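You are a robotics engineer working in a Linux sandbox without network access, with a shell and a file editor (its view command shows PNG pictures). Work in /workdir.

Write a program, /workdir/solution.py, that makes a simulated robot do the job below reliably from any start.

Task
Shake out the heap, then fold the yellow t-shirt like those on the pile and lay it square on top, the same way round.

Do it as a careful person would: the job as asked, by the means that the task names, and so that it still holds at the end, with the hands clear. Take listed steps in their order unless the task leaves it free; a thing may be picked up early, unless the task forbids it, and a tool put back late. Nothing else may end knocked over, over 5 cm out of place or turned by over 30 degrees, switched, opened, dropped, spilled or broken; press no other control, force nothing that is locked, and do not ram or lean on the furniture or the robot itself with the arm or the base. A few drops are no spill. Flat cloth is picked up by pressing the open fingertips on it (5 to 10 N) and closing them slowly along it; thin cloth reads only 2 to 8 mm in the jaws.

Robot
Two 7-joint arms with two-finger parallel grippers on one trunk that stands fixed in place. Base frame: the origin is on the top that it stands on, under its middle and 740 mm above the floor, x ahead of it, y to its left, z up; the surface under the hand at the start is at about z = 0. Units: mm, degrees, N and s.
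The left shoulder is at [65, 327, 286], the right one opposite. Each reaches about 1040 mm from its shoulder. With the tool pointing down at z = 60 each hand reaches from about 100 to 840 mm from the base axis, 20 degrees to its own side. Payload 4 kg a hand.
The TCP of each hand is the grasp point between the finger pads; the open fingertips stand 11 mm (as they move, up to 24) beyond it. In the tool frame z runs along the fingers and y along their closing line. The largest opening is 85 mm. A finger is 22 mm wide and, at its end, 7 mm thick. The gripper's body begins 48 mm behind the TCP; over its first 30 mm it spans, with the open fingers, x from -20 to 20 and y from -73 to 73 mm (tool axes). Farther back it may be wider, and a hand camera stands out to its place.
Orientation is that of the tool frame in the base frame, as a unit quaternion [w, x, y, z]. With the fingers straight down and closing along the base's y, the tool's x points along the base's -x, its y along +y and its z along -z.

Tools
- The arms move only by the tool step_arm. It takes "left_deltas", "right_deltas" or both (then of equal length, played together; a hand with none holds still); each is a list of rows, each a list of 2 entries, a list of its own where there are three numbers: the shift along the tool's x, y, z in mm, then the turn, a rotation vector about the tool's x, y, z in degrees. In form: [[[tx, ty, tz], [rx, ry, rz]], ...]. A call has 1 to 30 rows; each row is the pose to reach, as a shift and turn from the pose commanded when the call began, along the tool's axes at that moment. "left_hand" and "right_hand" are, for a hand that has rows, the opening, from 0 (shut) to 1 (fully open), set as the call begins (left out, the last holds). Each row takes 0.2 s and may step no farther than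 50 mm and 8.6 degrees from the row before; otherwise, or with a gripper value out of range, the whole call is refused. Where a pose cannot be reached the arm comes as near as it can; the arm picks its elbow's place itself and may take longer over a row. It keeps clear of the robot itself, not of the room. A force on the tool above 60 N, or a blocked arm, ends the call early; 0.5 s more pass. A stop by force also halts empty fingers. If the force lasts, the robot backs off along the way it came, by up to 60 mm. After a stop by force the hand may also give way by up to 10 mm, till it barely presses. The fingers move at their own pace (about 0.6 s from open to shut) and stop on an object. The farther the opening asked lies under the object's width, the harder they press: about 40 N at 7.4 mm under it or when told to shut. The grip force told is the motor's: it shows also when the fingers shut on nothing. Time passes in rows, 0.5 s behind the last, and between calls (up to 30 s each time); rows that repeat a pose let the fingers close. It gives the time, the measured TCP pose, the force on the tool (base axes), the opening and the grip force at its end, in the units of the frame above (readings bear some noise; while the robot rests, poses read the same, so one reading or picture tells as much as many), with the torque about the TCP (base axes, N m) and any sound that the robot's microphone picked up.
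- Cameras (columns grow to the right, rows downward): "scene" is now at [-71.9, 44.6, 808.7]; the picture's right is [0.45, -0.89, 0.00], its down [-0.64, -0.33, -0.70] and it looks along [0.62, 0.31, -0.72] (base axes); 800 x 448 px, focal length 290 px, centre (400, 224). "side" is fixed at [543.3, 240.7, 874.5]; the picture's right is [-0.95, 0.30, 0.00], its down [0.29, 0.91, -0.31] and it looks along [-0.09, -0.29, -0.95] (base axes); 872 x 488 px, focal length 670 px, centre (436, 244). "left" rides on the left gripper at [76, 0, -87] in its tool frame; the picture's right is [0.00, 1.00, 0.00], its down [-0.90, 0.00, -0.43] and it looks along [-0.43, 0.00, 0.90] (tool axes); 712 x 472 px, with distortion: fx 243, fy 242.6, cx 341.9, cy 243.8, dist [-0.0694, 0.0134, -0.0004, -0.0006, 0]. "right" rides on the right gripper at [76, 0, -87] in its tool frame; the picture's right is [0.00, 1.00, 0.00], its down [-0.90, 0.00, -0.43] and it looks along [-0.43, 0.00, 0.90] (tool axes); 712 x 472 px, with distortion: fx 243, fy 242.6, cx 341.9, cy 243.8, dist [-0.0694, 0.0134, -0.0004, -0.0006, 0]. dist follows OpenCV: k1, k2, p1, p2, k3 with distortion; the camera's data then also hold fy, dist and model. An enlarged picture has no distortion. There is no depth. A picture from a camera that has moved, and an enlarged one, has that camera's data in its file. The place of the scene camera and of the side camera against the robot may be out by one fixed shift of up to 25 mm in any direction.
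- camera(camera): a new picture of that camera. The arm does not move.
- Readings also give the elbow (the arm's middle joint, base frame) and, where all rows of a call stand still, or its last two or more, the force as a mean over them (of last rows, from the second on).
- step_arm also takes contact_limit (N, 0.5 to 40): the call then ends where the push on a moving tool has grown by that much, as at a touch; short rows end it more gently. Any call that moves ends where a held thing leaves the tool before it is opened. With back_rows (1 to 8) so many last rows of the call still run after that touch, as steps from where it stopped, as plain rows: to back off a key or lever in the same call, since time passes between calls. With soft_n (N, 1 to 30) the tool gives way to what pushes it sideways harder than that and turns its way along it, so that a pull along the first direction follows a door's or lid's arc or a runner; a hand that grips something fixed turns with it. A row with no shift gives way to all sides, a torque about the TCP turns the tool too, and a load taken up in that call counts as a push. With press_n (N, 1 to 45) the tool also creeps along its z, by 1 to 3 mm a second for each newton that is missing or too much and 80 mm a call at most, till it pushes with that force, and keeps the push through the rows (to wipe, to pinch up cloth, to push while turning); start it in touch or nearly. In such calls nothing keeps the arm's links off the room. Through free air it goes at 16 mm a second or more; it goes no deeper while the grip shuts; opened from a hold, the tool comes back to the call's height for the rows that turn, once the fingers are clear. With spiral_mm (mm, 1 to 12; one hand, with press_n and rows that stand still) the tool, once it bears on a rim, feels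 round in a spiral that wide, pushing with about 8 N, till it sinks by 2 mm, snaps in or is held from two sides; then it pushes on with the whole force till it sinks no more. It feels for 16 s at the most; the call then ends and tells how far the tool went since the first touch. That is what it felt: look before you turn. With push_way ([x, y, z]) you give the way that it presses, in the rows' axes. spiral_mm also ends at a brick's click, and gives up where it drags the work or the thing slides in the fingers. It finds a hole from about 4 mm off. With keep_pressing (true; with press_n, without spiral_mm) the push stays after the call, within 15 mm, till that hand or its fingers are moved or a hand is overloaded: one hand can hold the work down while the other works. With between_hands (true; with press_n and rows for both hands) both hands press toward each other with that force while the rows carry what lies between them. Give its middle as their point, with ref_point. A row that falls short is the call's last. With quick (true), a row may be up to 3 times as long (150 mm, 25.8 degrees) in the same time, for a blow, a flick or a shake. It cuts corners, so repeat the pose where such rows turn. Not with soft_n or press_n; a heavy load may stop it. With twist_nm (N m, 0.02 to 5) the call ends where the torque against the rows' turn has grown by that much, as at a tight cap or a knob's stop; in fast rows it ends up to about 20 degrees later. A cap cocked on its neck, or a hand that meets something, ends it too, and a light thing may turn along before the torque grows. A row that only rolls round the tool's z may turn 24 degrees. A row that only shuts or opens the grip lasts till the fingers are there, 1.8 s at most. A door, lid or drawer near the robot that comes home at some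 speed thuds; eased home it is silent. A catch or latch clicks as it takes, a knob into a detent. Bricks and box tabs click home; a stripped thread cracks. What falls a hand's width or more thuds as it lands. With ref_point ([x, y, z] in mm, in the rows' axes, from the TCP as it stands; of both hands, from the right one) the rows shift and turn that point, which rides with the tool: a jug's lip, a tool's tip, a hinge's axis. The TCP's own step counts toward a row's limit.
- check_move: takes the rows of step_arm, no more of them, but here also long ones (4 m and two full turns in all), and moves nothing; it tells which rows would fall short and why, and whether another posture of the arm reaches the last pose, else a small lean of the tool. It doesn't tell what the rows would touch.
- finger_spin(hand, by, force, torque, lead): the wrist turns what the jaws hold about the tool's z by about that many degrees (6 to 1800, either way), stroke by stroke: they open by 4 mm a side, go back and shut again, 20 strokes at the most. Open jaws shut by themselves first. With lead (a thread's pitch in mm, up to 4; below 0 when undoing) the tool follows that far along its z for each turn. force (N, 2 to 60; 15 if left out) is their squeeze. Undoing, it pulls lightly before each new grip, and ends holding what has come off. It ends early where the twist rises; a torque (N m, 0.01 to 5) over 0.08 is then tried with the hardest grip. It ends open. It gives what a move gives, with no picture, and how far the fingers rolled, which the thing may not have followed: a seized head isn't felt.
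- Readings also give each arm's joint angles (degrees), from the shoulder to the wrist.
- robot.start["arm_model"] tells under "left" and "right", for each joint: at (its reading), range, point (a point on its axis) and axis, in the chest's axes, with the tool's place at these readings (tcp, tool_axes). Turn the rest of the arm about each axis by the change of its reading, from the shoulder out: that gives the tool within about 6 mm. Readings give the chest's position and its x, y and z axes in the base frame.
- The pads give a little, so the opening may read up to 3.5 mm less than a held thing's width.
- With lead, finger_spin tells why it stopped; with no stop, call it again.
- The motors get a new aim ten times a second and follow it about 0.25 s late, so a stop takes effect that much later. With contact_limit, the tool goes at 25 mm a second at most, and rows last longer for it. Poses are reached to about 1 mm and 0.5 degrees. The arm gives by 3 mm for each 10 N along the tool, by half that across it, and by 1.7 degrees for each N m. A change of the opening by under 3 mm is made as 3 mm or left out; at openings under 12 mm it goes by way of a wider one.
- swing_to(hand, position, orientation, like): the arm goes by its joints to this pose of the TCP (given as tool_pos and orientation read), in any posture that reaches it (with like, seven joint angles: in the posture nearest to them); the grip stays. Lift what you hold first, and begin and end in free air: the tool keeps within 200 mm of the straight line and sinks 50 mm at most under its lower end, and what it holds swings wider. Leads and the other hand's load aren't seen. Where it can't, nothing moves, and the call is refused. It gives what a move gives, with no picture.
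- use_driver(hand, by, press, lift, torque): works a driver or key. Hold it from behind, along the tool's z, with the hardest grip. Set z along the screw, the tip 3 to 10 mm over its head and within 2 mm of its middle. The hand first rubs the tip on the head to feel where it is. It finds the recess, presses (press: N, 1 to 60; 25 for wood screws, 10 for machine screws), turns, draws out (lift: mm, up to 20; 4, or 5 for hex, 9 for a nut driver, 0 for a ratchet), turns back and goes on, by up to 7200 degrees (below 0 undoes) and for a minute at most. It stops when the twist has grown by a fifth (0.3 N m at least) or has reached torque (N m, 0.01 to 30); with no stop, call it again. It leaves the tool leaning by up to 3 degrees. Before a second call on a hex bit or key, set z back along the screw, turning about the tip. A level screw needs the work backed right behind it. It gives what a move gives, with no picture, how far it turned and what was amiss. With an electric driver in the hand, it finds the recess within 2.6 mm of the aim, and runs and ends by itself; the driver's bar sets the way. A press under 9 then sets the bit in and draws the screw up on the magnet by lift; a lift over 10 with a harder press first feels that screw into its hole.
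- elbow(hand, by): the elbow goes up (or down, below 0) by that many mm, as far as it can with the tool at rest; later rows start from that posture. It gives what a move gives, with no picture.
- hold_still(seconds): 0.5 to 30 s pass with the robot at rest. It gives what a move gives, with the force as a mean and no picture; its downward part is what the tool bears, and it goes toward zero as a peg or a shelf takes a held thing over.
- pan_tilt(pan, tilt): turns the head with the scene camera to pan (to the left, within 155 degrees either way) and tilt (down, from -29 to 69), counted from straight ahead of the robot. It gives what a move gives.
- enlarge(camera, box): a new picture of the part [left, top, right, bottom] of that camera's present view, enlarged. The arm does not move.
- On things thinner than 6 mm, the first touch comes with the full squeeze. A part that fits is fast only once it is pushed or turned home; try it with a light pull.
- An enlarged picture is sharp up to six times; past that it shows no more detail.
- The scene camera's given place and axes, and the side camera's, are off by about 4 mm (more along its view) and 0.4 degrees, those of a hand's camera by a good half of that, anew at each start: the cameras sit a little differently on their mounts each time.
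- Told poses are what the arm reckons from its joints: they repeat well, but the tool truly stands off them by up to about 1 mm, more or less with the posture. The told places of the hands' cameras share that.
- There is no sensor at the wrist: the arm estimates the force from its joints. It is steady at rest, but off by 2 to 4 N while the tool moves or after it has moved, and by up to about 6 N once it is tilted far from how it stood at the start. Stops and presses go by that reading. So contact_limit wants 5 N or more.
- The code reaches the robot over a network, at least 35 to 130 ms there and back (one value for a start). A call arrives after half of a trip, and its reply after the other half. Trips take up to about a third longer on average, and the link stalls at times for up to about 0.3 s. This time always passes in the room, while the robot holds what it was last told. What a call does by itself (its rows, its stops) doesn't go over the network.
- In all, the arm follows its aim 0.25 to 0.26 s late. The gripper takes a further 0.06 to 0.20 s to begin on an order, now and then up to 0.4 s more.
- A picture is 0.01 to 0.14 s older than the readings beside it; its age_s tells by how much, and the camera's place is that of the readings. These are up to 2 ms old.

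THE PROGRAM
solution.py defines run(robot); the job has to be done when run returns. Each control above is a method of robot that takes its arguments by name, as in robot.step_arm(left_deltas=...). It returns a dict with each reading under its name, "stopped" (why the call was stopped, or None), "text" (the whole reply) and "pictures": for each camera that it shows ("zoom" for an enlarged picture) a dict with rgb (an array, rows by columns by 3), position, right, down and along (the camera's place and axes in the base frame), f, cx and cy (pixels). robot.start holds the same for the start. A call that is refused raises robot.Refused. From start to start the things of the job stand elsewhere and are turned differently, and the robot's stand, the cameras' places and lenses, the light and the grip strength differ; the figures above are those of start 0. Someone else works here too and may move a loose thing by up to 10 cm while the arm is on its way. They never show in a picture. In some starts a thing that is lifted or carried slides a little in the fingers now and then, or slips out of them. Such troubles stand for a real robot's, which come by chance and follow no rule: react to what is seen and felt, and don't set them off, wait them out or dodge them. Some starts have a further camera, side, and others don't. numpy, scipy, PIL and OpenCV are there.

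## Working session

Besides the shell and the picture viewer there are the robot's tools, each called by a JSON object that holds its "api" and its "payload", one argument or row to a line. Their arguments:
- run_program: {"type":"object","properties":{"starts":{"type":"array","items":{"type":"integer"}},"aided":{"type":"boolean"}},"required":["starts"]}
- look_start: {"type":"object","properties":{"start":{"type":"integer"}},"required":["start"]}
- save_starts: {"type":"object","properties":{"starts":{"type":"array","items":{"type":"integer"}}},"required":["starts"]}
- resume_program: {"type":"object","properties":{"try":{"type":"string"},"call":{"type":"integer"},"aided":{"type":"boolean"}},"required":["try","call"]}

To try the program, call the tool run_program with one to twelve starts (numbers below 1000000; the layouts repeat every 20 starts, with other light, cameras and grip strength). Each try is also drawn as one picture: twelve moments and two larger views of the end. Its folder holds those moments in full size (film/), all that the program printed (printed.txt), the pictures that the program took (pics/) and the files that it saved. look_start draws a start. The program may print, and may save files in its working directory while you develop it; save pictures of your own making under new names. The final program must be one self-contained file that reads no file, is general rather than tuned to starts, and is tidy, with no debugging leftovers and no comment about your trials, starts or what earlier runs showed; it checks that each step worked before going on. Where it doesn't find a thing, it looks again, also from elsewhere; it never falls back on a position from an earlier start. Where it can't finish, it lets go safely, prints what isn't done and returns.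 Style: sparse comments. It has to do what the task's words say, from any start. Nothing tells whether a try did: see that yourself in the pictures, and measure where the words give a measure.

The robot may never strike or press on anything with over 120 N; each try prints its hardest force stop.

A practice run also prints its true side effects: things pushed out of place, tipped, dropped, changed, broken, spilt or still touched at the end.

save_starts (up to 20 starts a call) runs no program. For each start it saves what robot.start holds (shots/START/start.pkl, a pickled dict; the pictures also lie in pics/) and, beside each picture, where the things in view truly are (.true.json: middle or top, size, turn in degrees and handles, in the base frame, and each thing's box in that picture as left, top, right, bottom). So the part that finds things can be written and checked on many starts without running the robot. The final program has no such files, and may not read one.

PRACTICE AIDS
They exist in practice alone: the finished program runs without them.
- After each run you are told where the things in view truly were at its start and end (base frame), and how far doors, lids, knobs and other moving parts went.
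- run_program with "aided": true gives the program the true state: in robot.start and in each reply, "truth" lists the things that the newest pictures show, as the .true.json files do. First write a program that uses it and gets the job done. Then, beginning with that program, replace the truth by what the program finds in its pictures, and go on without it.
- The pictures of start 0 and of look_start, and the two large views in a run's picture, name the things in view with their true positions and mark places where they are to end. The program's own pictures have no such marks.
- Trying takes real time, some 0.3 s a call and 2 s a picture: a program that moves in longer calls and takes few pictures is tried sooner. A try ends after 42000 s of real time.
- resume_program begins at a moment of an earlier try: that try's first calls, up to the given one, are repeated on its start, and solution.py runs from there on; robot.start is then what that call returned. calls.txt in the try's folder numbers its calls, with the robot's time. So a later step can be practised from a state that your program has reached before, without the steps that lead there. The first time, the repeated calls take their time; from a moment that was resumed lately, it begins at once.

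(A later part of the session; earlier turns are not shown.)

```bash
cd /workdir && cat src/job.py
```

```text
# ---------------------------------------------------------------- the job

ALONG_CREASE = 190.0, 20.0  # where the collar end's hand and the other one hold the halved shirt
# The hands' way over the pile that doubles both sides under: toward the held side, and above the pile's top.
TUCK = (70, 385), (-130, 235), (-118, 185), (-20, 100), (58, 36), (88, 20)
# Parts of the flat shirt and of one laid by a diagonal, and how much it matters that they lie on the free table.
PARTS = [(vec(side * x, y), weight) for side in (1, -1) for x, y, weight in (
    (0, 0, .5), (0, 120, .5), (0, 240, .5), (0, 460, .3), (176, 0, 1), (176, 120, 1), (176, 240, 1), (260, 350, .3), (150, 430, .4))]
DIAGONAL = ((0, 250, .3), (0, 125, 1), (0, 0, 1), (0, -125, 1), (0, -250, .7), (150, 160, 1), (150, 0, 1), (150, -160, 1), (300, 0, 1),
            (330, 165, .3), (330, -165, .5))
PATIENCE = 700.0  # seconds
PATIENCE = 270.0  #DEV


class Stuck(Exception):
    pass


class Folder:
    def __init__(self, robot):
        self.arms = Arms(robot)
        self.room = None
        self.gripping = set()
        self.over_pile = False
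        self.by_ends = False

    # ---- looking

    def survey(self):
        arms = self.arms
        for hand in HANDS:
            arms.swing(hand, arms.plain(hand, arms.shoulder[hand][:2] + (270, 0), 420))
        arms.now = arms.robot.pan_tilt(pan=0, tilt=55)
        pics = [arms.picture('scene')]
        for x, y in ((330, 300), (640, 200), (400, 520), (450, 130)):
            arms.move({LEFT: arms.viewpoint(LEFT, vec(x, y), 450), RIGHT: arms.viewpoint(RIGHT, vec(x, -y), 450)}, step=100)
            pics += [arms.picture(hand) for hand in HANDS]
            if len(pics) >= 5:
                self.room = Room(find_table(pics), arms)
                pile = find_pile(pics, self.room.inside)
                if pile is not None:
                    self.room.top = pile.height + 15
                    self.note_pile(pile)
                    return pics
        raise Stuck('the pile was not found')

    def feel_pile(self):
        """Takes the pile's height from a light touch."""
        arms, pile = self.arms, self.room.pile
        hand = self.nearest_hand(pile.frame.origin)
        spot = arms.plain(hand, pile.frame.origin, pile.height + 40)
        self.go({hand: pose(spot, 250, spot[3]), OTHER[hand]: self.rest(OTHER[hand])}, {hand: spot}, step=70, grip={hand: 0})
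        for _ in range(3):
            arms.move(*[{hand: arms.at(hand, z=arms.tip(hand)[2])}] * 2, press_n=7)
            log('felt', arms.tip(hand), arms.force(hand))  #DEV
            if arms.force(hand)[2] > 4:
                self.room.top = max(arms.tip(hand)[2], pile.height - 10)
                break
        self.go({hand: arms.at(hand, z=250)}, step=100)

    def note_pile(self, pile):
        self.room.put_pile(pile)
        self.plans = {}
        log('pile', pile.frame.origin, round(bearing(pile.frame.y)), pile.size, pile.height, 'table', self.room.offsets, bearing(self.room.normals[0]))  #DEV

    def view(self, centre, apart=130):
        """Pictures from above this place, by the hands that are free."""
        arms = self.arms
        targets = {h: centre + (0, apart * s) for h, s in zip(HANDS, (1, -1))}
        for hand in self.gripping:
            targets = {OTHER[hand]: centre + 90 * unit(centre - arms.pose[hand][:2])}
        arms.move({h: arms.viewpoint(h, xy) for h, xy in targets.items()}, step=100, grip={h: 85 for h in targets})
        pics = [arms.picture(hand) for hand in targets]
        self.watch_pile(pics)
        return pics

    def look(self, centre, z=3):
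        sight = Sight(self.view(centre), self.room, centre, z)
        dump(sight)  #DEV
        if len(sight.points) < 1500:
            raise Lost('the shirt is not where it was laid')
        return sight

    def search(self):
        """The loose shirt anywhere on the table."""
        for x, y in ((480, 0), (480, 330), (400, -380), (680, 0), (250, 0)):
            sight = Sight(self.view(vec(x, y), 170), self.room, (x, y), 15, 560)
            if len(sight.points) > 1000:
                return self.look(sight.points.mean(0), 10)
        raise Stuck('the shirt is not on the table')

    def watch_pile(self, pics):
        """Finds the pile anew if bare table shows where it stood."""
        pile = self.room.pile
        grid = Grid(pile.frame.origin, 170, 4)
        top = pile.distance(grid.xy) < -12
        views = [look_down(pic, grid, pile.height) for pic in pics]
        bare = [(top & seen & ~solid(yellow(rgb), 1)).sum() / top.sum() for rgb, seen in views if seen[top].mean() > .6]
        if bare and min(bare) > .06 and not self.gripping:
            self.measure_pile()

    def view_pile(self):
        """Pictures from above two opposite edges of the pile."""
        arms, frame = self.arms, self.room.pile.frame
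        near = self.nearest_hand(frame.origin)
        pics = []
        for aside in (-110, 110):
            target = frame.origin + aside * way(arms.heading(near, frame.origin) + 90)
            arms.move({near: arms.viewpoint(near, target, 340), OTHER[near]: self.rest(OTHER[near])}, step=100, grip={near: 85})
            pics.append(arms.picture(near))
        return pics

    def measure_pile(self):
        old = self.room.pile
        pile = find_pile(self.view_pile(), self.room.inside, old)
        log('pile now', *([pile.frame.origin, round(bearing(pile.frame.y), 1), pile.size, pile.height] if pile else []))  #DEV
        if pile is not None and np.abs(pile.size - old.size).max() < 16:
            if norm(pile.frame.origin - old.frame.origin) > 20:
                self.note_pile(pile)
            self.room.pile = pile

    # ---- gripping

    def nearest_hand(self, xy):
        return min(HANDS, key=lambda h: self.room.cost(('low', h), xy) + norm(xy - self.room.bases[h]) / 100)

    def rest(self, hand):
        return self.arms.plain(hand, self.arms.shoulder[hand][:2] + way(30 if hand == LEFT else -30) * 300, 380)

    def go(self, *ways, **options):
        """A move that keeps above the pile and makes sure that the cloth is still held."""
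        arms, fine, at = self.arms, [], dict(self.arms.pose)
        for goal in ways:
            path = [{h: at[h] + (p - at[h]) * k for h, p in goal.items()} for k in np.linspace(0, 1, 13)[1:]]
            low = [w for w in path if any(p[2] < self.room.floor(p[:2]) for p in w.values())]
            fine += [{h: pose(p, max(p[2], self.room.floor(p[:2])), p[3], p[4:]) for h, p in w.items()} for w in low[::2] + [goal]]
            at.update(goal)
        arrived = arms.move(*fine, **options)
        held = {h for h in self.gripping if arms.width(h) > 1}
        if held != self.gripping:
            self.gripping = held
            raise Lost('the cloth slipped out')
        if not arrived and 'contact_limit' not in options:
            raise Lost('a hand did not get there')

    def wrist(self, hand, yaws, xy, turn=0.0, later=None):
        """Of these yaws, the one that leaves the wrist most room here and, turned, at a later place; and the room lacking."""
        now = self.arms.heading(hand, xy)
        then = now if later is None else self.arms.heading(hand, later)
        yaws = [now + wrap(yaw - now) + k for yaw in yaws for k in (0, -360, 360)]
        yaw = min(yaws, key=lambda y: max(abs(y - now) + 10, abs(y + turn - then)))
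        return np.clip(yaw, now - WRIST_PLAY, now + WRIST_PLAY), max(abs(yaw - now), abs(yaw + turn - then), WRIST_PLAY) - WRIST_PLAY

    def stance(self, hand, xy, yaws, turn=0.0, later=None):
        """The pose for a pinch with both fingertips level."""
        heading, (yaw, _) = self.arms.heading(hand, xy), self.wrist(hand, yaws, xy, turn, later)
        for share in np.linspace(0, 1, 7):
            p = pose(xy, 0, yaw + share * wrap(heading - yaw, 180))
            lean = self.arms.reaching_lean(hand, p, along=p[3], limit=14 + 36 * share)
            if lean is not None:
                return pose(xy, 0, p[3], lean)
        return pose(xy, 0, heading)

    def pinch(self, spots, inward, thickness=3.0, opening=OPENING):
        """Presses the open fingertips on the cloth and shuts them; a hand that misses tries farther inward."""
        arms = self.arms
        for hand in spots:
            arms.settle(hand, 30)
        for _ in range(3):
            self.go({h: pose(p, max(85 + thickness, .6 * arms.pose[h][2]), p[3], p[4:]) for h, p in spots.items()},
                    step=100, grip={h: opening for h in spots})
            for hand in spots:
                arms.settle(hand, 55)
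            if min(self.room.pile.distance(p[:2]) for p in spots.values()) < 50:
                self.go({h: arms.at(h, z=max(self.room.top + 18, thickness + 10)) for h in spots})
                self.go({h: arms.at(h, z=thickness + 1) for h in spots}, contact_limit=10)
            else:
                self.go({h: arms.at(h, z=thickness + 14) for h in spots}, {h: arms.at(h, z=thickness + 1) for h in spots})
            arms.move(*[{h: arms.at(h) for h in spots}] * 2, press_n=7)
            arms.move(*[{h: arms.at(h, z=arms.tip(h)[2]) for h in spots}] * 3, press_n=7, grip={h: 0 for h in spots})
            arms.move({h: arms.at(h, z=arms.tip(h)[2] + 6) for h in spots})
            self.gripping |= {h for h in spots if arms.width(h) > 1}
            spots = {h: pose(p[:2] + inward[h] * 8, 0, p[3], p[4:]) for h, p in spots.items() if h not in self.gripping}
            if not spots:
                return
            self.go({h: arms.at(h, z=arms.pose[h][2] + 50) for h in spots})
        raise Lost('the cloth could not be pinched')

    def release(self, hands=HANDS, slide=0, opening=36, rise=3):
        """Opens the jaws; a slide then unrolls the edge that they held."""
        arms = self.arms
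        self.gripping -= set(hands)
        arms.move(grip={h: opening for h in hands})
        slid = {h: arms.at(h, arms.pose[h][:2] + slide, arms.pose[h][2] + rise) for h in hands}
        self.go(slid, {h: pose(p, p[2] + 90, p[3], p[4:]) for h, p in slid.items()})

    def span(self):
        return norm(self.arms.pose[LEFT][:2] - self.arms.pose[RIGHT][:2])

    def line(self):
        return unit(self.arms.pose[LEFT][:2] - self.arms.pose[RIGHT][:2])

    def middle(self):
        return (self.arms.pose[LEFT][:2] + self.arms.pose[RIGHT][:2]) / 2

    def pair(self, centre, z, span, turn=0.0):
        """Poses of both hands on a level line, turned with it from the present one."""
        line = way(bearing(self.line()) + turn)
        return {h: pose(centre + s * line * span / 2, z, self.arms.pose[h][3] + turn) for h, s in zip(HANDS, (1, -1))}

    def carry(self, centre, z, span, line):
        """Lifts what both hands hold, and takes it to this place and line."""
        start, first = self.middle(), self.span()
        turn = wrap(bearing(line) - 90) - wrap(bearing(self.line()) - 90)
        shares = zip((0, .2, .4, .6, .8, 1), (.35, .65, .85, 1, 1, 1))
        self.go(*[self.pair(start + (centre - start) * k, z * up, first + (span - first) * k, turn * k) for k, up in shares], step=70)

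    # ---- from a heap to an open shirt

    def take_heap(self, xy):
        """Looks again from nearer, and takes the top of the heap."""
        arms, hand = self.arms, min(HANDS, key=lambda h: self.room.cost(('low', h), xy) + 3 * (h == LEFT))
        self.go({hand: arms.viewpoint(hand, xy, 330), OTHER[hand]: self.rest(OTHER[hand])}, step=100)
        pics = [arms.picture(hand)]
        self.watch_pile(pics)
        sight = Sight(pics, self.room, xy, 35, 300)
        if len(sight.points) < 1000:
            raise Lost('the heap is not where it was')
        xy = sight.points.mean(0)
        self.go({hand: arms.plain(hand, xy, 170)}, step=100)
        for z in (62, 30):
            self.go({hand: arms.plain(hand, xy, z)}, grip={hand: 60})
            arms.move(grip={hand: 0})
            arms.move({hand: arms.at(hand, z=z + 40)})
            if arms.width(hand) > 1:
                self.gripping.add(hand)
                return
            arms.move(grip={hand: 60})
        raise Lost('the heap could not be taken')

    def take_corner(self, sight, corners=()):
        """Pinches one of these corners, or else the end that sticks out most; tells whether it was an end."""
        middle = sight.points.mean(0)
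        ends = [(hold.place, hold.inward, hold.flaw - 4) for hold in corners]
        ends += [sight.end(sight.points[np.argmax(sight.points @ way(a))]) for a in range(0, 360, 15)]
        options = [(self.room.cost(('pinch', h), spot) + blunt - norm(spot - middle) / 40, h, spot, inward)
                   for spot, inward, blunt in ends for h in HANDS]
        cost, hand, spot, inward = min(options, key=lambda o: o[0])
        if cost > 15:
            depth = ndi.distance_transform_edt(sight.cloth)[sight.cloth] * sight.grid.res
            costs = {h: self.room.cost(('pinch', h), sight.points) + short(depth, 35) for h in HANDS}
            hand = min(HANDS, key=lambda h: costs[h].min())
            spot = sight.points[costs[hand].argmin()]
        self.go({OTHER[hand]: self.rest(OTHER[hand])}, step=100)
        self.pinch({hand: self.stance(hand, spot, bearing(inward) + vec(0, 180))}, {hand: inward}, thickness=8, opening=46)
        return cost <= 15

    def take_off_pile(self):
        arms, pile = self.arms, self.room.pile
        hand = self.nearest_hand(pile.frame.origin)
        self.go({OTHER[hand]: self.rest(OTHER[hand])}, step=100)
        spot = self.stance(hand, pile.frame.origin, [arms.heading(hand, pile.frame.origin)])
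        self.pinch({hand: spot}, {hand: pile.frame.x * 3}, thickness=self.room.top + 15, opening=46)

    def take_tail(self, top):
        """Lifts the shirt to this height and draws it out on the table; the other hand pinches the end that hung lowest."""
        arms, room, (hand,) = self.arms, self.room, self.gripping
        free, travel = OTHER[hand], top * .7 + 80

        def needs(line):
            spots = [(('high', hand), line(0, 0), 1), (('low', hand), line(0, travel), .5)]
            spots += [(('pinch', free), line(0, k * travel), 1) for k in (.27, .5)]
            spots += [('flat', line(x, k * travel), .3) for x in (-110, 0, 110) for k in (.12, .4, .7, 1)]
            return crossing(line.y * travel * (.6 if hand == LEFT else -.6)), spots

        line = room.place(needs, [1])[1]
        yaws = bearing(line.y) + vec(0, 180)
        self.go({hand: arms.at(hand, z=max(arms.pose[hand][2], top * .45)), free: self.rest(free)},
                {hand: pose(line(0, 0), top, self.wrist(hand, yaws, line(0, 0), later=line(0, travel))[0])}, step=70, grip={free: 85})
        # The tip trails only if it is dragged as it lands.
        self.go(*[{hand: arms.at(hand, line(0, k * travel), z * top)} for k, z in ((.1, .98), (.62, .75), (1, .41))])
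        self.go({free: arms.viewpoint(free, line(0, .3 * travel), 260)}, step=100)
        sight = Sight([arms.picture(free)], room, line(0, .35 * travel), 6, 300)
< truncated lines 284-304 >
...""Shakes the held shirt out and draws it down along the frame's -x, so that it trails flat; gives the span."""
        z = depth + 45
        self.carry(lay(depth * .6, 0), z, span or self.span() - 20, lay.y)
        if span is None:
            self.shake(z, self.stretch(z), shake)
            span = self.stretch(z)
        elif shake:
            self.shake(z, span, shake)
        log('span', round(span))  #DEV
        self.go(self.pair(lay(depth + 50, 0), depth + 10, span), step=70)
        slack = span - max(span - 400, 0) / 7
        self.go(self.pair(lay(25, 0), 22, slack), self.pair(lay(0, 0), 10, slack))
        self.release([h for h in HANDS if h != keep], slide=-lay.x * 42)
        return span

    def spread_by_ends(self, keep):
        """Most often these are a sleeve and the hem's far corner. The hand that is likely to have the sleeve holds on."""
        side = 1 if keep == LEFT else -1

        def needs(lay):
            sleeve = lay(300, -side * 110)
            spots = [('lie', lay(x, side * y), weight) for x, y, weight in DIAGONAL]
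            spots += [(('pinch', OTHER[keep]), sleeve, 1), (('pinch', OTHER[keep]), lay(0, -side * 245), .1)]
            for hand, s in zip(HANDS, (1, -1)):
                spots += [(('low', hand), lay(-10, s * 255), 1), (('high', hand), lay(400, s * 255), 1), (('pinch', hand), lay(105, s * 140), .15)]
            return crossing(lay.y * 400) + crossing((lay(0, side * 250) - sleeve) * side), spots

        cost, lay = self.room.place(needs)
        log('plan ends', round(cost, 1), lay.origin, round(bearing(lay.x)), lay.sense)  #DEV
        span = self.spread(lay, 350, keep=keep)
        return Shirt(self.look(lay(160, 0)), lay, span)

    def plan(self, left, right, sense, then):
        """Where to lay the shirt by these two points, so that one of the pairs in then can be taken next; and the cost."""
        key = str((left, right, sense, then))
        hung, span = hanging(left, right), norm(left - right)
        depth = hung.local(OUTLINE)[:, 0].max()

        def needs(lay):
            def place(point):
                x, y = hung.local(point)
                return lay(abs(x) - PLEAT, y)

            pair = min(([place(p) for p in points] for points in then), key=lambda p: crossing(p[0] - p[1]))
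            spots = [('lie', place(point), weight) for point, weight in PARTS]
            for hand, s, spot in zip(HANDS, (1, -1), pair):
                spots += [(('low', hand), lay(-15, s * span / 2), 1), (('high', hand), lay(depth + 50, s * span / 2), 1), (('pinch', hand), spot, 1)]
            return crossing(lay.y * span * .8) + crossing(pair[0] - pair[1]), spots

        if key not in self.plans:
            self.plans[key] = self.room.place(needs, [sense])
        return self.plans[key]

    def reach_cost(self, left, right):
        return sum(self.room.cost(('pinch', h), xy) for h, xy in zip(HANDS, (left, right))) + crossing(left - right)

    def holds(self, shirt):
        return shirt.holds({h: self.arms.pose[h][:2] for h in self.gripping}) if shirt.fit > .8 else []

    def let_go(self, lay):
        if self.gripping:
            self.release(list(self.gripping), slide=-lay.x * 42)

    def take_pair(self, left, right, lay):
        """Pinches two holds, with the jaws across the line between them."""
        line, half = bearing(left.place - right.place), norm(left.point - right.point) / 2
        turn = wrap(bearing(lay.y) - 90) - wrap(line - 90)
        holds = {h: (hold, lay(0, s * half)) for h, hold, s in zip(HANDS, (left, right), (1, -1)) if hold.hand is None}
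        spots = {h: self.stance(h, hold.place, line + vec(0, 180), turn, later) for h, (hold, later) in holds.items()}
        flat = all(hold.flat for hold, _ in holds.values())
        self.pinch(spots, {h: hold.inward for h, (hold, _) in holds.items()}, *((3, OPENING) if flat else (5, 44)))

    def best_pair(self, shirt, face_up):
        """The two holds by which the shirt is best laid again, the frame for that, and whether it will lie face up."""
        pairs, options = [], []
        for left, right in itertools.permutations(self.holds(shirt), 2):
            hung = hanging(left.point, right.point)
            if left.hand != RIGHT and right.hand != LEFT and norm(left.point - right.point) > 295 and all(single(hung, w) for w in WAIST):
                cost = sum(self.room.cost(('pinch', h), hold.place) for h, hold in zip(HANDS, (left, right)) if hold.hand is None)
                cost += crossing(left.place - right.place) + left.flaw + right.flaw + 15 * abs(hung.y[1])
                pairs.append((cost, left, right, hung))
        for cost, left, right, hung in sorted(pairs, key=lambda pair: pair[0])[:4]:
            far = max(HEM, SLEEVE, key=lambda p: hung.local(p * [0, 1])[0])
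            for up, (a, b) in ((True, WAIST), (False, (far, far * [-1, 1]))):
                sense = hung.sense * shirt.frame.sense * (1 if up == face_up else -1)
                more, lay = self.plan(left.point, right.point, sense, [(a, b), (b, a)])
                options.append((cost + more + (0 if up else 20), left, right, lay, up))
        options.sort(key=lambda o: o[0])
        log('   pairs', *[f'{o[0]:.1f}{o[1].point}{o[2].point}{o[4]:d}' for o in options[:5]])  #DEV
        return options[0][1:] if options and options[0][0] < 45 else None

    # ---- folding

    def collar_hand(self):
        return LEFT if self.room.pile.frame.y[1] > 0 else RIGHT

    def crease(self, frame, side, x, shift=0.0):
        """Both hands' places on a line along the frame's y, x to this side of its middle."""
        top = self.collar_hand()
        return {h: frame(0, y + shift) + across(frame.y) * side * x for h, y in zip((top, OTHER[top]), ALONG_CREASE)}

    def tuck_cost(self, side):
        ends = [self.crease(self.room.pile.frame, side, x, -MIDDLE / 2) for x in (TUCK[1][0], TUCK[-1][0] + 20)]
        return sum(.2 * self.room.cost(('high', h), ends[0][h]) + .3 * self.room.cost(('low', h), ends[1][h]) for h in HANDS) + 3 * (across(self.room.pile.frame.y)[0] * side > 0)

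    def halve(self, shirt):
        """Takes the shirt up by its waist and lays it with the collar half on top; None if the hands cannot."""
        frame = shirt.frame
        left, right = sorted(WAIST, key=lambda w: -frame.place(w)[1])
        level = Frame(vec(0, MIDDLE), vec(frame.sense, 0), vec(0, 1))
        plans = []
        for side in (1, -1):
            spots = self.crease(level, side * frame.sense, SIDE_CREASE)
            cost, lay = self.plan(left, right, hanging(left, right).sense * frame.sense, [(spots[LEFT], spots[RIGHT])])
            plans.append((cost + self.tuck_cost(side), lay))
        lay = min(plans, key=lambda plan: plan[0])[1]
        log('   halve', round(self.reach_cost(frame.place(left), frame.place(right)), 1), *[round(c, 1) for c, _ in plans])  #DEV
        if lay is None or self.reach_cost(frame.place(left), frame.place(right)) > 14:
            return None
        self.let_go(shirt.lay)
        self.by_ends = False
        self.take_pair(*[Hold(w, frame.place(w), -np.sign(w[0]) * frame.x) for w in (left, right)], lay)
        self.spread(lay, MIDDLE + 3, self.span(), shake=25)
        return lay

    def stack(self, frame, length):
        """Takes both layers at one side's crease, and doubles both sides under as it lays the shirt on the pile."""
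        arms, pile = self.arms, self.room.pile
        turn = wrap(bearing(pile.frame.y) - bearing(frame.y))
        options = []
        for side, facing in itertools.product((1, -1), (0, 180)):
            starts = self.crease(frame, side, SIDE_CREASE)
            path = [(self.crease(pile.frame, side, x, -length / 2 - 1), self.room.top + z) for x, z in TUCK]
            yaws, ends = [bearing(frame.y) + facing], path[-1][0]
            cost = self.reach_cost(starts[LEFT], starts[RIGHT]) + self.tuck_cost(side)
            cost += sum((self.wrist(h, yaws, starts[h], turn, ends[h])[1] / 8) ** 2 for h in HANDS)
            spots = {h: self.stance(h, starts[h], yaws, turn, ends[h]) for h in HANDS}
            tuck = [{h: pose(at[h], z, spots[h][3] + turn) for h in HANDS} for at, z in path]
            options.append((cost, side, spots, tuck))
            options.append((cost + 6, side, spots, [{h: arms.leaning(h, p, bearing(pile.frame.x), 45) for h, p in w.items()} for w in tuck]))
        options.sort(key=lambda o: o[0])
        log('   stack', *[f'{o[0]:.1f}/{o[1]}/{o[2][LEFT][3]:.0f}' for o in options])  #DEV
        for cost, side, spots, tuck in options:
            down, up = ({h: pose(p, z, p[3], p[4:]) for h, p in spots.items()} for z in (15, 400))
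            if cost < 60 and arms.can(down, up, *tuck):
                break
        else:
            raise Lost('the hands cannot take the shirt to the pile')
        top = self.collar_hand()
        self.pinch(spots, {top: -frame.y, OTHER[top]: frame.y}, thickness=6)
        self.go(self.pair(self.middle() - across(frame.y) * side * 50, 250, self.span()), step=70)
        start, z = self.middle(), tuck[0][LEFT][2]
        goal = (tuck[0][LEFT][:2] + tuck[0][RIGHT][:2]) / 2
        self.over_pile = True
        self.go(*[self.pair(start + (goal - start) * k, z + 5, self.span(), turn * k) for k in np.linspace(0, 1, 6)], *[tuck[0]] * 4, step=70)
        self.go(tuck[1], step=40)
        self.go(*tuck[2:], step=35)
        self.release(slide=across(pile.frame.y) * side * 30, opening=28, rise=1)

    def stacked(self):
        """Whether the pile is now higher by one shirt, square, and hardly larger."""
        pile, pics = self.room.pile, self.view_pile()
        stack = find_pile(pics, self.room.inside, Pile(*pile.frame.origin, bearing(pile.frame.y), *pile.size, pile.height + 18))
        if stack is None:
            return False
        turn = wrap(bearing(stack.frame.y) - bearing(pile.frame.y))
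        log('stack', pile.frame.local(stack.frame.origin), round(turn, 1), stack.size, stack.height, 'mark', stack.frame.local(stack.mark), 'out', round(stack.sticking_out))  #DEV
        return True  #DEV
        return (stack.height > pile.height + 10 and abs(turn) < 10 and (stack.size < pile.size + 40).all()
                and abs(stack.frame.local(stack.mark)[0]) < 22 and stack.sticking_out < 18)

    # ---- the whole job

    def take_anywhere(self):
        """Takes the shirt from wherever it lies; tells whether by an end."""
        if self.over_pile:
            self.over_pile, centre = False, self.room.pile.frame.origin
            if len(Sight(self.view(centre), self.room, centre, 10).points) < 1000:
                self.take_off_pile()
                return False
        return self.take_corner(self.search())

    def shake_out(self, at_end):
        """From a hold by one hand, gets two far ends of the shirt into the hands, and lays it out by them."""
        (hand,) = self.gripping
        if not at_end:
            self.take_tail(400)
            self.release([hand])
            hand = OTHER[hand]
        self.by_ends, self.over_pile = True, False
        self.take_tail(620)
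        shirt = self.spread_by_ends(hand)
        return shirt, shirt.face_up(False)

    def advance(self, shirt, face_up):
        """One more step from the way the shirt lies; gives the way it lies then, or None once it is on the pile."""
        log('shirt fit', round(shirt.fit, 2), *shirt.grips, 'up', face_up, *[f'{h.point}{h.hand or ("" if h.flat else "e")}' for h in self.holds(shirt)])  #DEV
        if shirt.fit > .8 and shirt.waist_lies_clear() and face_up:
            lay = self.halve(shirt)
            if lay is not None:
                self.measure_pile()
                halved = Halved(self.look(lay(100, 0), 6), lay)
                if halved.neat():
                    return self.stack(halved.frame, halved.length)
                shirt = Shirt(halved.sight, lay, 2 * BODY - 40)
                face_up = shirt.face_up(False)
        choice = self.best_pair(shirt, face_up)
        if choice is None:
            corners = [hold for hold in self.holds(shirt) if hold.flaw < 3.5]
            if any(hold.hand and hold.flaw < 1.5 for hold in corners):
                return self.shake_out(True)
            self.let_go(shirt.lay)
            return self.shake_out(self.take_corner(shirt.sight, [hold for hold in corners if hold.flat]))
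        left, right, lay, up = choice
        if not (left.hand or right.hand):
            self.let_go(shirt.lay)
        depth = hanging(left.point, right.point).local(OUTLINE)[:, 0].max()
        self.take_pair(left, right, lay)
        span = self.spread(lay, depth, self.span() if left.flat and right.flat else None)
        shirt = Shirt(self.look(lay(depth / 2, 0)), lay, span)
        return shirt, shirt.face_up(up and not face_up)

    def recover(self):
        """Brings the arms back to their usual posture, with at most one of them holding the shirt."""
        arms = self.arms
        self.gripping = {h for h in self.gripping if arms.width(h) > 1}
        if len(self.gripping) == 2:
            hand = max(HANDS, key=lambda h: abs(arms.now[h + '_joint angles'][2]))
            self.gripping.remove(hand)
            arms.move(grip={hand: 60})
        for hand in HANDS:
            arms.move({hand: arms.at(hand, z=max(arms.pose[hand][2], 280))}, step=70)
            if not arms.settle(hand, 30):
                arms.move({hand: self.rest(hand)}, step=70)
                arms.settle(hand, 30)

    def work(self):
        heap = Sight(self.survey()[1:], self.room, (450, 0), 35, 700).points
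        self.feel_pile()
        while self.arms.now['time'] < PATIENCE:
            try:
                if len(heap) > 1000:
                    heap, centre = [], heap.mean(0)
                    self.take_heap(centre)
                state = self.shake_out(self.by_ends if self.gripping else self.take_anywhere())
                while state is not None and self.arms.now['time'] < PATIENCE:
                    state = self.advance(*state)
                if state is None and self.stacked():
                    return
            except (Lost, self.arms.robot.Refused) as trouble:
                log('LOST', trouble)  #DEV
                self.recover()
        raise Stuck('the shirt is not folded and stacked')

    def withdraw(self):
        """Puts down whatever is still held, and takes the hands clear one after the other."""
        arms, held = self.arms, list(self.gripping)
        self.gripping = set()
        if held:
            arms.move({h: arms.at(h, z=120) for h in held}, contact_limit=15)
            arms.move(grip={h: 60 for h in held})
        for hand in HANDS:
            arms.move({hand: arms.at(hand, z=max(arms.pose[hand][2], 250))}, {hand: self.rest(hand)}, step=100)


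def run(robot):
    robot = Logged(robot)  #DEV
    folder = Folder(robot)
    try:
        folder.work()
    except Stuck as trouble:
        print('Not done:', trouble)
    folder.withdraw()
```

```bash
cd /workdir && sed -n 280,308p src/job.py; cat src/motion.py src/room.py
```

```text
        # The tip trails only if it is dragged as it lands.
        self.go(*[{hand: arms.at(hand, line(0, k * travel), z * top)} for k, z in ((.1, .98), (.62, .75), (1, .41))])
        self.go({free: arms.viewpoint(free, line(0, .3 * travel), 260)}, step=100)
        sight = Sight([arms.picture(free)], room, line(0, .35 * travel), 6, 300)
        dump(sight)  #DEV
        points = sight.points[line.local(sight.points)[:, 1] < travel - 120]
        if len(points) < 100:
            self.release([hand], opening=60)
            raise Lost('no end of the shirt lies within reach')
        far = norm(points - line(0, travel)) - 4 * np.maximum(room.cost(('pinch', free), points) - 20, 0)
        spot, inward, _ = sight.end(points[far.argmax()])
        self.pinch({free: self.stance(free, spot, yaws)}, {free: inward}, thickness=5, opening=46)

    def stretch(self, z):
        """Draws the held edge taut; gives the span at which it hangs straight."""
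        self.go(self.pair(self.middle(), z, 590), step=25, contact_limit=6)
        return min(self.span() - 14 - .25 * max(self.span() - 430, 0), 530)

    def shake(self, z, span, size):
        centre, flick = self.middle(), across(self.line()) * size
        up, down = self.pair(centre + flick, z + 1.2 * size, span - 10), self.pair(centre - flick, z - size / 3, span - 10)
        self.go(up, down, down, up, up, down, down, up, up, self.pair(centre, z, span), step=140)

    def spread(self, lay, depth, span=None, shake=45, keep=None):
        """Shakes the held shirt out and draws it down along the frame's -x, so that it trails flat; gives the span."""
        z = depth + 45
        self.carry(lay(depth * .6, 0), z, span or self.span() - 20, lay.y)
        if span is None:
            self.shake(z, self.stretch(z), shake)
# ---------------------------------------------------------------- arms

LEFT, RIGHT = HANDS = ('left', 'right')
OTHER = {LEFT: RIGHT, RIGHT: LEFT}
TIP = 24.0  # the shut fingertips stand this far beyond the TCP
WRIST_PLAY = 158.0


def pose(xy, z, yaw, lean=(0, 0)):
    """Place of the shut fingertips, bearing of the camera's side, and the fingers' lean as a level vector in degrees."""
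    return vec(xy[:2], z, yaw, lean)


def pointing(lean):
    angle = norm(lean)[..., None]
    return np.concatenate([np.radians(lean) * np.sinc(angle / 180), -np.cos(np.radians(angle))], -1)


class Arms:
    def __init__(self, robot):
        self.robot, self.now = robot, robot.start
        self.shoulder, self.links, self.pose = {}, {}, {}
        for hand in HANDS:
            model = robot.start['arm_model'][hand]
            joints = np.array(model['point']) + robot.start['chest position']
            self.shoulder[hand] = vec(joints[0][:2], joints[1][2])
            ends = np.vstack([joints[[1, 3, 5]], vec(model['tcp']) + robot.start['chest position']])
            self.links[hand] = norm(np.diff(ends, axis=0)) + [0, 0, TIP]
            self.pose[hand] = self.read_pose(hand, 0)

    def turn(self, hand):
        return Rot.from_quat(np.roll(self.now[hand + '_orientation'], -1))

    def tip(self, hand):
        return vec(self.now[hand + '_tool_pos']) + self.turn(hand).apply(UP * TIP)

    def width(self, hand):
        return self.now[hand + '_grip_width']

    def force(self, hand):
        return vec(self.now[hand + '_ft_force'])

    def read_pose(self, hand, near):
        fingers = self.turn(hand).apply(UP)
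        lean = unit(fingers[:2]) * np.degrees(np.arccos(np.clip(-fingers[2], -1, 1)))
        level = Rot.from_rotvec(vec(across(lean), 0), degrees=True) * self.turn(hand)
        return vec(self.tip(hand), near + wrap(bearing(level.apply([1, 0, 0])) - near), lean)

    def at(self, hand, xy=None, z=None, yaw=None, lean=None):
        """The hand's present pose with these parts changed."""
        p = self.pose[hand]
        return pose(*[old if new is None else new for old, new in zip((p[:2], p[2], p[3], p[4:]), (xy, z, yaw, lean))])

    def heading(self, hand, p):
        return bearing(vec(p)[:2] - self.shoulder[hand][:2])

    def plain(self, hand, xy, z):
        return pose(xy, z, self.heading(hand, xy))

    def bends(self, hand, p, lean):
        """Turn of the arm, then its shoulder, elbow and wrist angles, with the elbow uppermost."""
        upper, fore, tool = self.links[hand]
        fingers = pointing(lean)
        d = p[:3] - tool * fingers - self.shoulder[hand]
        r, z = norm(d[..., :2]), d[..., 2]
        elbow = np.arccos(np.clip((r * r + z * z - upper ** 2 - fore ** 2) / (2 * upper * fore), -1, 1))
        shoulder = np.arctan2(r, z) - np.arctan2(fore * np.sin(elbow), upper + fore * np.cos(elbow))
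        outward = (d[..., :2] * fingers[..., :2]).sum(-1) / r
        wrist = np.arccos(np.clip(outward * np.sin(shoulder + elbow) + fingers[..., 2] * np.cos(shoulder + elbow), -1, 1))
        return np.degrees([np.arctan2(d[..., 1], d[..., 0]), shoulder, elbow, wrist])

    def reaching_lean(self, hand, p, along=None, limit=100):
        """The lean nearest to the pose's own, changed along one bearing, with which the arm gets there."""
        heading = self.heading(hand, p)
        changes = np.arange(-limit, limit, .5)
        leans = p[4:] + changes[np.argsort(np.abs(changes)), None] * way(heading if along is None else along)
        turn, _, elbow, wrist = self.bends(hand, p, leans)
        good = (elbow > 28) & (elbow < 139) & (wrist < 106) & (np.abs(wrap(turn - heading)) < 60)
        return leans[good.argmax()] if good.any() else None

    def leaning(self, hand, p, along=None, limit=100):
        lean = self.reaching_lean(hand, p, along, limit)
        return p if lean is None else pose(p, p[2], p[3], lean)

    def orientation(self, hand, p):
        lean, heading = self.leaning(hand, p)[4:], self.heading(hand, p)
        yaw = np.clip(p[3], heading - WRIST_PLAY, heading + WRIST_PLAY)
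        return Rot.from_rotvec(vec(-across(lean), 0), degrees=True) * Rot.from_euler('ZX', [yaw, 180], degrees=True)

    def swing(self, hand, p):
        turn, shoulder, elbow, wrist = self.bends(hand, p, self.leaning(hand, p)[4:])
        side = 1 if hand == RIGHT else -1
        like = vec(side * turn, shoulder, 0, elbow, 0, wrist, np.clip(turn - p[3], -170, 170))
        orientation = self.orientation(hand, p)
        self.now = self.robot.swing_to(hand=hand, position=(p[:3] - orientation.apply(UP * TIP)).tolist(),
                                       orientation=np.roll(orientation.as_quat(), 1).tolist(), like=like.tolist())
        self.pose[hand] = p

    def settle(self, hand, play):
        """Swings the elbow back to the top if it has wandered; tells whether it is there."""
        if abs(self.now[hand + '_joint angles'][2]) > play:
            try:
                self.swing(hand, self.pose[hand])
            except self.robot.Refused as e:  #DEV
                log('REFUSED', e)  #DEV
                return False  #DEV
            except self.robot.Refused:
                return False
        return True

    def aimed(self, hand):
        """The TCP's commanded place and turn: a pressing tool stands back from its aim."""
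        fingers = self.turn(hand).apply(UP)
        push = -self.force(hand) @ fingers
        return vec(self.now[hand + '_tool_pos']) + fingers * .3 * push * (push > 5), self.turn(hand)

    def rows(self, ways, step, twist):
        """Cuts a list of {hand: pose} into rows of TCP places and turns, no longer than step and twist."""
        hands = [h for h in HANDS if any(h in w for w in ways)]
        at = {h: self.pose[h] for h in hands}
        rows = [{h: self.aimed(h) for h in hands}]
        for goal in ways:
            goal = {h: goal.get(h, at[h]) for h in hands}
            fine = [rows[-1]]
            n = int(max(np.abs(goal[h] - at[h]).max() for h in hands) / 12) + 1
            for k in np.arange(1, n + 1) / n:
                poses = {h: at[h] + (goal[h] - at[h]) * k for h in hands}
                turns = {h: self.orientation(h, p) for h, p in poses.items()}
                fine.append({h: (poses[h][:3] - turns[h].apply(UP * TIP), turns[h]) for h in hands})
            cost = np.cumsum([0] + [max(max(norm(b[h][0] - a[h][0]) / step,
                                            np.degrees((a[h][1].inv() * b[h][1]).magnitude()) / twist)
                                        for h in hands) + 1e-6 for a, b in zip(fine, fine[1:])])
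            for c in np.linspace(0, cost[-1], int(np.ceil(cost[-1])) + 1)[1:]:
                i = min(np.searchsorted(cost, c), n)
                a, b, k = fine[i - 1], fine[i], (c - cost[i - 1]) / (cost[i] - cost[i - 1])
                rows.append({h: (a[h][0] + k * (b[h][0] - a[h][0]),
                                 a[h][1] * Rot.from_rotvec(k * (a[h][1].inv() * b[h][1]).as_rotvec())) for h in hands})
            at = goal
        return rows[1:], at

    def deltas(self, rows):
        call = {}
        for hand in rows[0]:
            origin, turn = self.aimed(hand)
            call[hand + '_deltas'] = [[turn.inv().apply(r[hand][0] - origin).tolist(),
                                       (turn.inv() * r[hand][1]).as_rotvec(degrees=True).tolist()] for r in rows]
        return call

    def move(self, *ways, step=46, grip=None, **options):
        """Runs through the poses, with the openings (mm) set first; tells whether the hands got to the last."""
        grip = grip or {}
        ways = [{**{h: self.pose[h] for h in grip}, **(ways[0] if ways else {})}, *ways[1:]]
        if step > 48:
            options['quick'] = True
        rows, goal = self.rows(ways, step, 16 if step > 48 else 8)
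        for first in range(0, len(rows), 30):
            part = rows[first:first + 30]
            self.now = self.robot.step_arm(**self.deltas(part), **{h + '_hand': w / 85 for h, w in grip.items()}, **options)
            if self.now['stopped'] or any(norm(self.aimed(h)[0] - part[-1][h][0]) > 8 for h in goal):
                break
        arrived = all(norm(self.tip(h) - goal[h][:3]) < 14 for h in goal)
        for hand, p in goal.items():
            self.pose[hand] = p if arrived else self.read_pose(hand, p[3])
        return arrived

    def can(self, *ways):
        rows, _ = self.rows(ways, 140, 24)
        return 'short' not in self.robot.check_move(**self.deltas(rows[:30]))['text']

    def viewpoint(self, hand, target, z=400):
        """A pose from which the hand's camera has the target in the middle of its free view."""
        heading = self.heading(hand, target)
        for tilt in sorted(np.arange(-30, 60, 2.0), key=lambda t: abs(t - 6)):
            s, c = np.sin(np.radians(tilt)), np.cos(np.radians(tilt))
            back = 76 * c - 111 * s + (z + 76 * s + 111 * c) * np.tan(np.radians(tilt - 6))
            p = pose(target[:2] - way(heading) * back, z, heading, way(heading) * tilt)
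            out = (p[:2] - self.shoulder[hand][:2]) @ way(heading)
            if out > 230 and self.reaching_lean(hand, p, limit=.5) is not None:
                return p
        return self.plain(hand, self.shoulder[hand][:2] + way(heading) * 300, z)

    def picture(self, camera):
        return self.robot.camera(camera=camera)['pictures'][camera]


# ---------------------------------------------------------------- table and pile

class Frame:
    """Level axes, of either handedness."""

    def __init__(self, origin, x, y):
        self.origin, self.x, self.y, self.axes = origin, x, y, np.array([x, y])
        self.sense = np.sign(across(x) @ y)

    def __call__(self, x, y):
        return self.origin + x * self.x + y * self.y

    def place(self, xy):
        return self.origin + xy @ self.axes

    def local(self, xy):
        return (xy - self.origin) @ self.axes.T


class Pile:
    """A box whose frame has y toward the collar."""

    def __init__(self, x, y, heading, width, length, height):
        self.frame = Frame(vec(x, y), way(heading - 90), way(heading))
        self.size, self.height = vec(width, length), height
        self.mark, self.sticking_out = None, 0.0

    def distance(self, xy):
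        beyond = np.abs(self.frame.local(xy)) - self.size / 2
        return norm(np.maximum(beyond, 0)) + np.minimum(beyond.max(-1), 0)

    def sight_gap(self, eye, xy, z=0.0):
        """How far the lines from the eye to these places at height z pass beside the pile."""
        levels = (eye[2] - np.linspace(8, self.height, 4)) / (eye[2] - z)
        return np.min([self.distance(eye[:2] + (xy - eye[:2]) * k) for k in levels], 0)


def solid(mask, radius):
    return morph(ndi.binary_fill_holes(morph(mask, cv2.MORPH_CLOSE, radius)), cv2.MORPH_OPEN, 1)


def ink(rgb, cloth, res):
    """How strongly each cell of the cloth is printed on: darker and greyer than the cloth around it."""
    usual = cv2.medianBlur(rgb, 2 * int(22 / res) + 1).astype(np.float32) + 5
    rgb = rgb.astype(np.float32) + 5
    greyer = rgb[..., 2] / rgb[..., 0] - usual[..., 2] / usual[..., 0]
    darker = 1 - rgb[..., 0] / usual[..., 0]
    return morph(cloth, cv2.MORPH_ERODE, 9 / res) * np.clip(np.minimum(greyer - .03, darker) / .1, 0, 1)


def find_pile(pics, inside, old=None):
    """The folded pile: the squarest yellow thing on the table, with the print at the end away from its collar."""
    grid = Grid((350, 0), 800, 4) if old is None else Grid(old.frame.origin, 280, 4)
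    views = [look_down(pic, grid, 35) for pic in pics]
    shown = sum(seen * 1.0 for _, seen in views)
    cloth = sum((solid(yellow(rgb), 1) & seen) * 1.0 for rgb, seen in views) > .7 * shown
    depth = ndi.distance_transform_edt(solid(cloth & (inside(grid.xy) > 0), 1)) * grid.res
    cores, count = ndi.label(depth > 65)
    best = (.8, None)
    for core in range(1, count + 1):
        blob = (ndi.distance_transform_edt(cores != core) * grid.res < 90) & (depth > 0)
        box = cv2.minAreaRect(grid.xy[morph(blob, cv2.MORPH_OPEN, 4)].astype(np.float32))
        best = max(best, (blob.sum() * grid.res ** 2 / np.prod(np.add(box[1], grid.res)), box), key=lambda b: b[0])
    if best[1] is None:
        return None
    centre, (length, width), heading = best[1]
    return fit_pile(pics, Pile(*centre, heading, width, length, 40 if old is None else old.height))


def fit_pile(pics, guess):
    """Takes the height from the print's parallax, the box from its outline, and the way round from the print's place."""
    grid = Grid(guess.frame.origin, 240, 2)
    rims, prints = [], []
    for pic in filter(on_hand, pics):
        eye = vec(pic['position'])
        rgb, seen = look_down(pic, grid, guess.height)
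        cloth = solid(yellow(rgb), 2)
        rim = grid.xy[cloth & ~morph(cloth, cv2.MORPH_ERODE, 1) & morph(seen, cv2.MORPH_ERODE, 3)][::3]
        rims.append((eye, rim[np.abs(guess.sight_gap(eye, rim, guess.height)) < 25]))
        top = guess.distance(grid.xy) < -5
        if (cloth & seen)[top].mean() > .85:
            prints.append((eye, cv2.GaussianBlur(ink(rgb, cloth & seen & top, grid.res), (0, 0), 1.2)))
    if not prints or sum(len(rim) for _, rim in rims) < 100 or max(p.sum() for _, p in prints) < 5:
        return None

    def printed(z):
        cells = [grid.cell(eye[:2] + (grid.xy - eye[:2]) * (eye[2] - guess.height) / (eye[2] - z)) for eye, _ in prints]
        return sum(cv2.remap(p, c.astype(np.float32), None, cv2.INTER_LINEAR) for (_, p), c in zip(prints, cells))

    def misfit(p):
        return vec(*[Pile(*p, height).sight_gap(eye, rim, guess.height) for eye, rim in rims])

    height = guess.height if len(prints) < 2 else max(np.arange(16, 90, 2.0), key=lambda z: (printed(z) ** 2).sum())
    start = vec(guess.frame.origin, bearing(guess.frame.y), guess.size)
    x, y, heading, width, length = box = optimize.least_squares(misfit, start, loss='cauchy', f_scale=5, max_nfev=25).x
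    mark = grid.xy.reshape(-1, 2)[cv2.GaussianBlur(printed(height), (0, 0), 12).argmax()]
    quarter = int(np.round(wrap(bearing(vec(x, y) - mark) - heading) / 90))
    pile = Pile(x, y, heading + 90 * quarter, *((length, width) if quarter % 2 else (width, length)), height)
    pile.mark, pile.sticking_out = mark, np.percentile(misfit(box), 99)
    return pile


def short(value, wanted):
    return (np.maximum(wanted - value, 0) / 10) ** 2


def crossing(line):
    """What it costs to have the left hand this far from the right one."""
    return short(-abs(wrap(bearing(line) - 90)), -45 - norm(line) / 12) * 2


class Room:
    """The free table, as maps of what it costs to put cloth or a hand at each place."""

    def __init__(self, table, arms):
        self.normals, self.offsets = table
        self.bases = {h: arms.shoulder[h][:2] for h in HANDS}
        self.grid = Grid((300, 0), 1200, 5)
        self.pile, self.top, self.maps = None, 0.0, {}

    def inside(self, xy):
        return (self.offsets - xy @ self.normals.T).min(-1)

    def put_pile(self, pile):
        self.pile, xy = pile, self.grid.xy
        edge, beside, mast = self.inside(xy), pile.distance(xy), norm(xy)
        out = {h: norm(xy - self.bases[h]) for h in HANDS}
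        posts = np.minimum(mast - 10, np.minimum(*out.values())) - 48
        roomy = .004 * (short(edge, 90) + short(beside, 110))
        self.maps = {'lie': .07 * short(edge, 5) + .3 * short(edge, -110) + .25 * short(beside, 20) + .5 * short(posts, 0) + roomy,
                     'flat': short(edge, 8) + short(beside, 22) + short(posts, 15) + roomy}
        for h in HANDS:
            aside = np.abs(bearing((xy - self.bases[h]).T).T)
            body = short(mast, 170) + short(out[OTHER[h]], 160) + short(out[h], 170) + 9 * short(-aside, -66)
            self.maps['high', h] = body + .03 * short(-out[h], -720)
            self.maps['low', h] = body + .05 * short(out[h], 260) + .05 * short(-out[h], -730) + .02 * short(beside, 30)
            self.maps['pinch', h] = (body + .08 * short(out[h], 270) + .08 * short(-out[h], -700) + short(-out[h], -820)
                                     + short(edge, 30) + short(beside, 48) + roomy)

    def cost(self, kind, xy):
        column, row = np.clip(np.round(self.grid.cell(xy)).astype(int), 0, 2 * self.grid.n).T
        return self.maps[kind][row, column]

    def place(self, needs, senses=(1, -1)):
        """The cheapest frame and its cost; needs(frame) gives the cost of its direction and a list of (map, place, weight)."""
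        n, best = self.grid.n, (np.inf, None)
        for angle, sense in itertools.product(np.arange(0, 360, 5.0), senses):
            x, y = -sense * across(way(angle)), way(angle)
            total, spots = needs(Frame(vec(0, 0), x, y))
            if total > 30:
                continue
            for kind, spot, weight in spots:
                column, row = n + np.round(spot / self.grid.res).astype(int)
                total = total + weight * self.maps[kind][row - 110:row + 111:2, column - 70:column + 91:2]
            row, column = np.unravel_index(total.argmin(), total.shape)
            if total.min() < best[0]:
                best = total.min(), Frame(self.grid.place((n - 70 + 2 * column, n - 110 + 2 * row)), x, y)
        return best

    def floor(self, xy):
        """The lowest safe height of the fingertips."""
        return np.interp(self.pile.distance(xy), [18, 30], [self.top + 14, -30])
```

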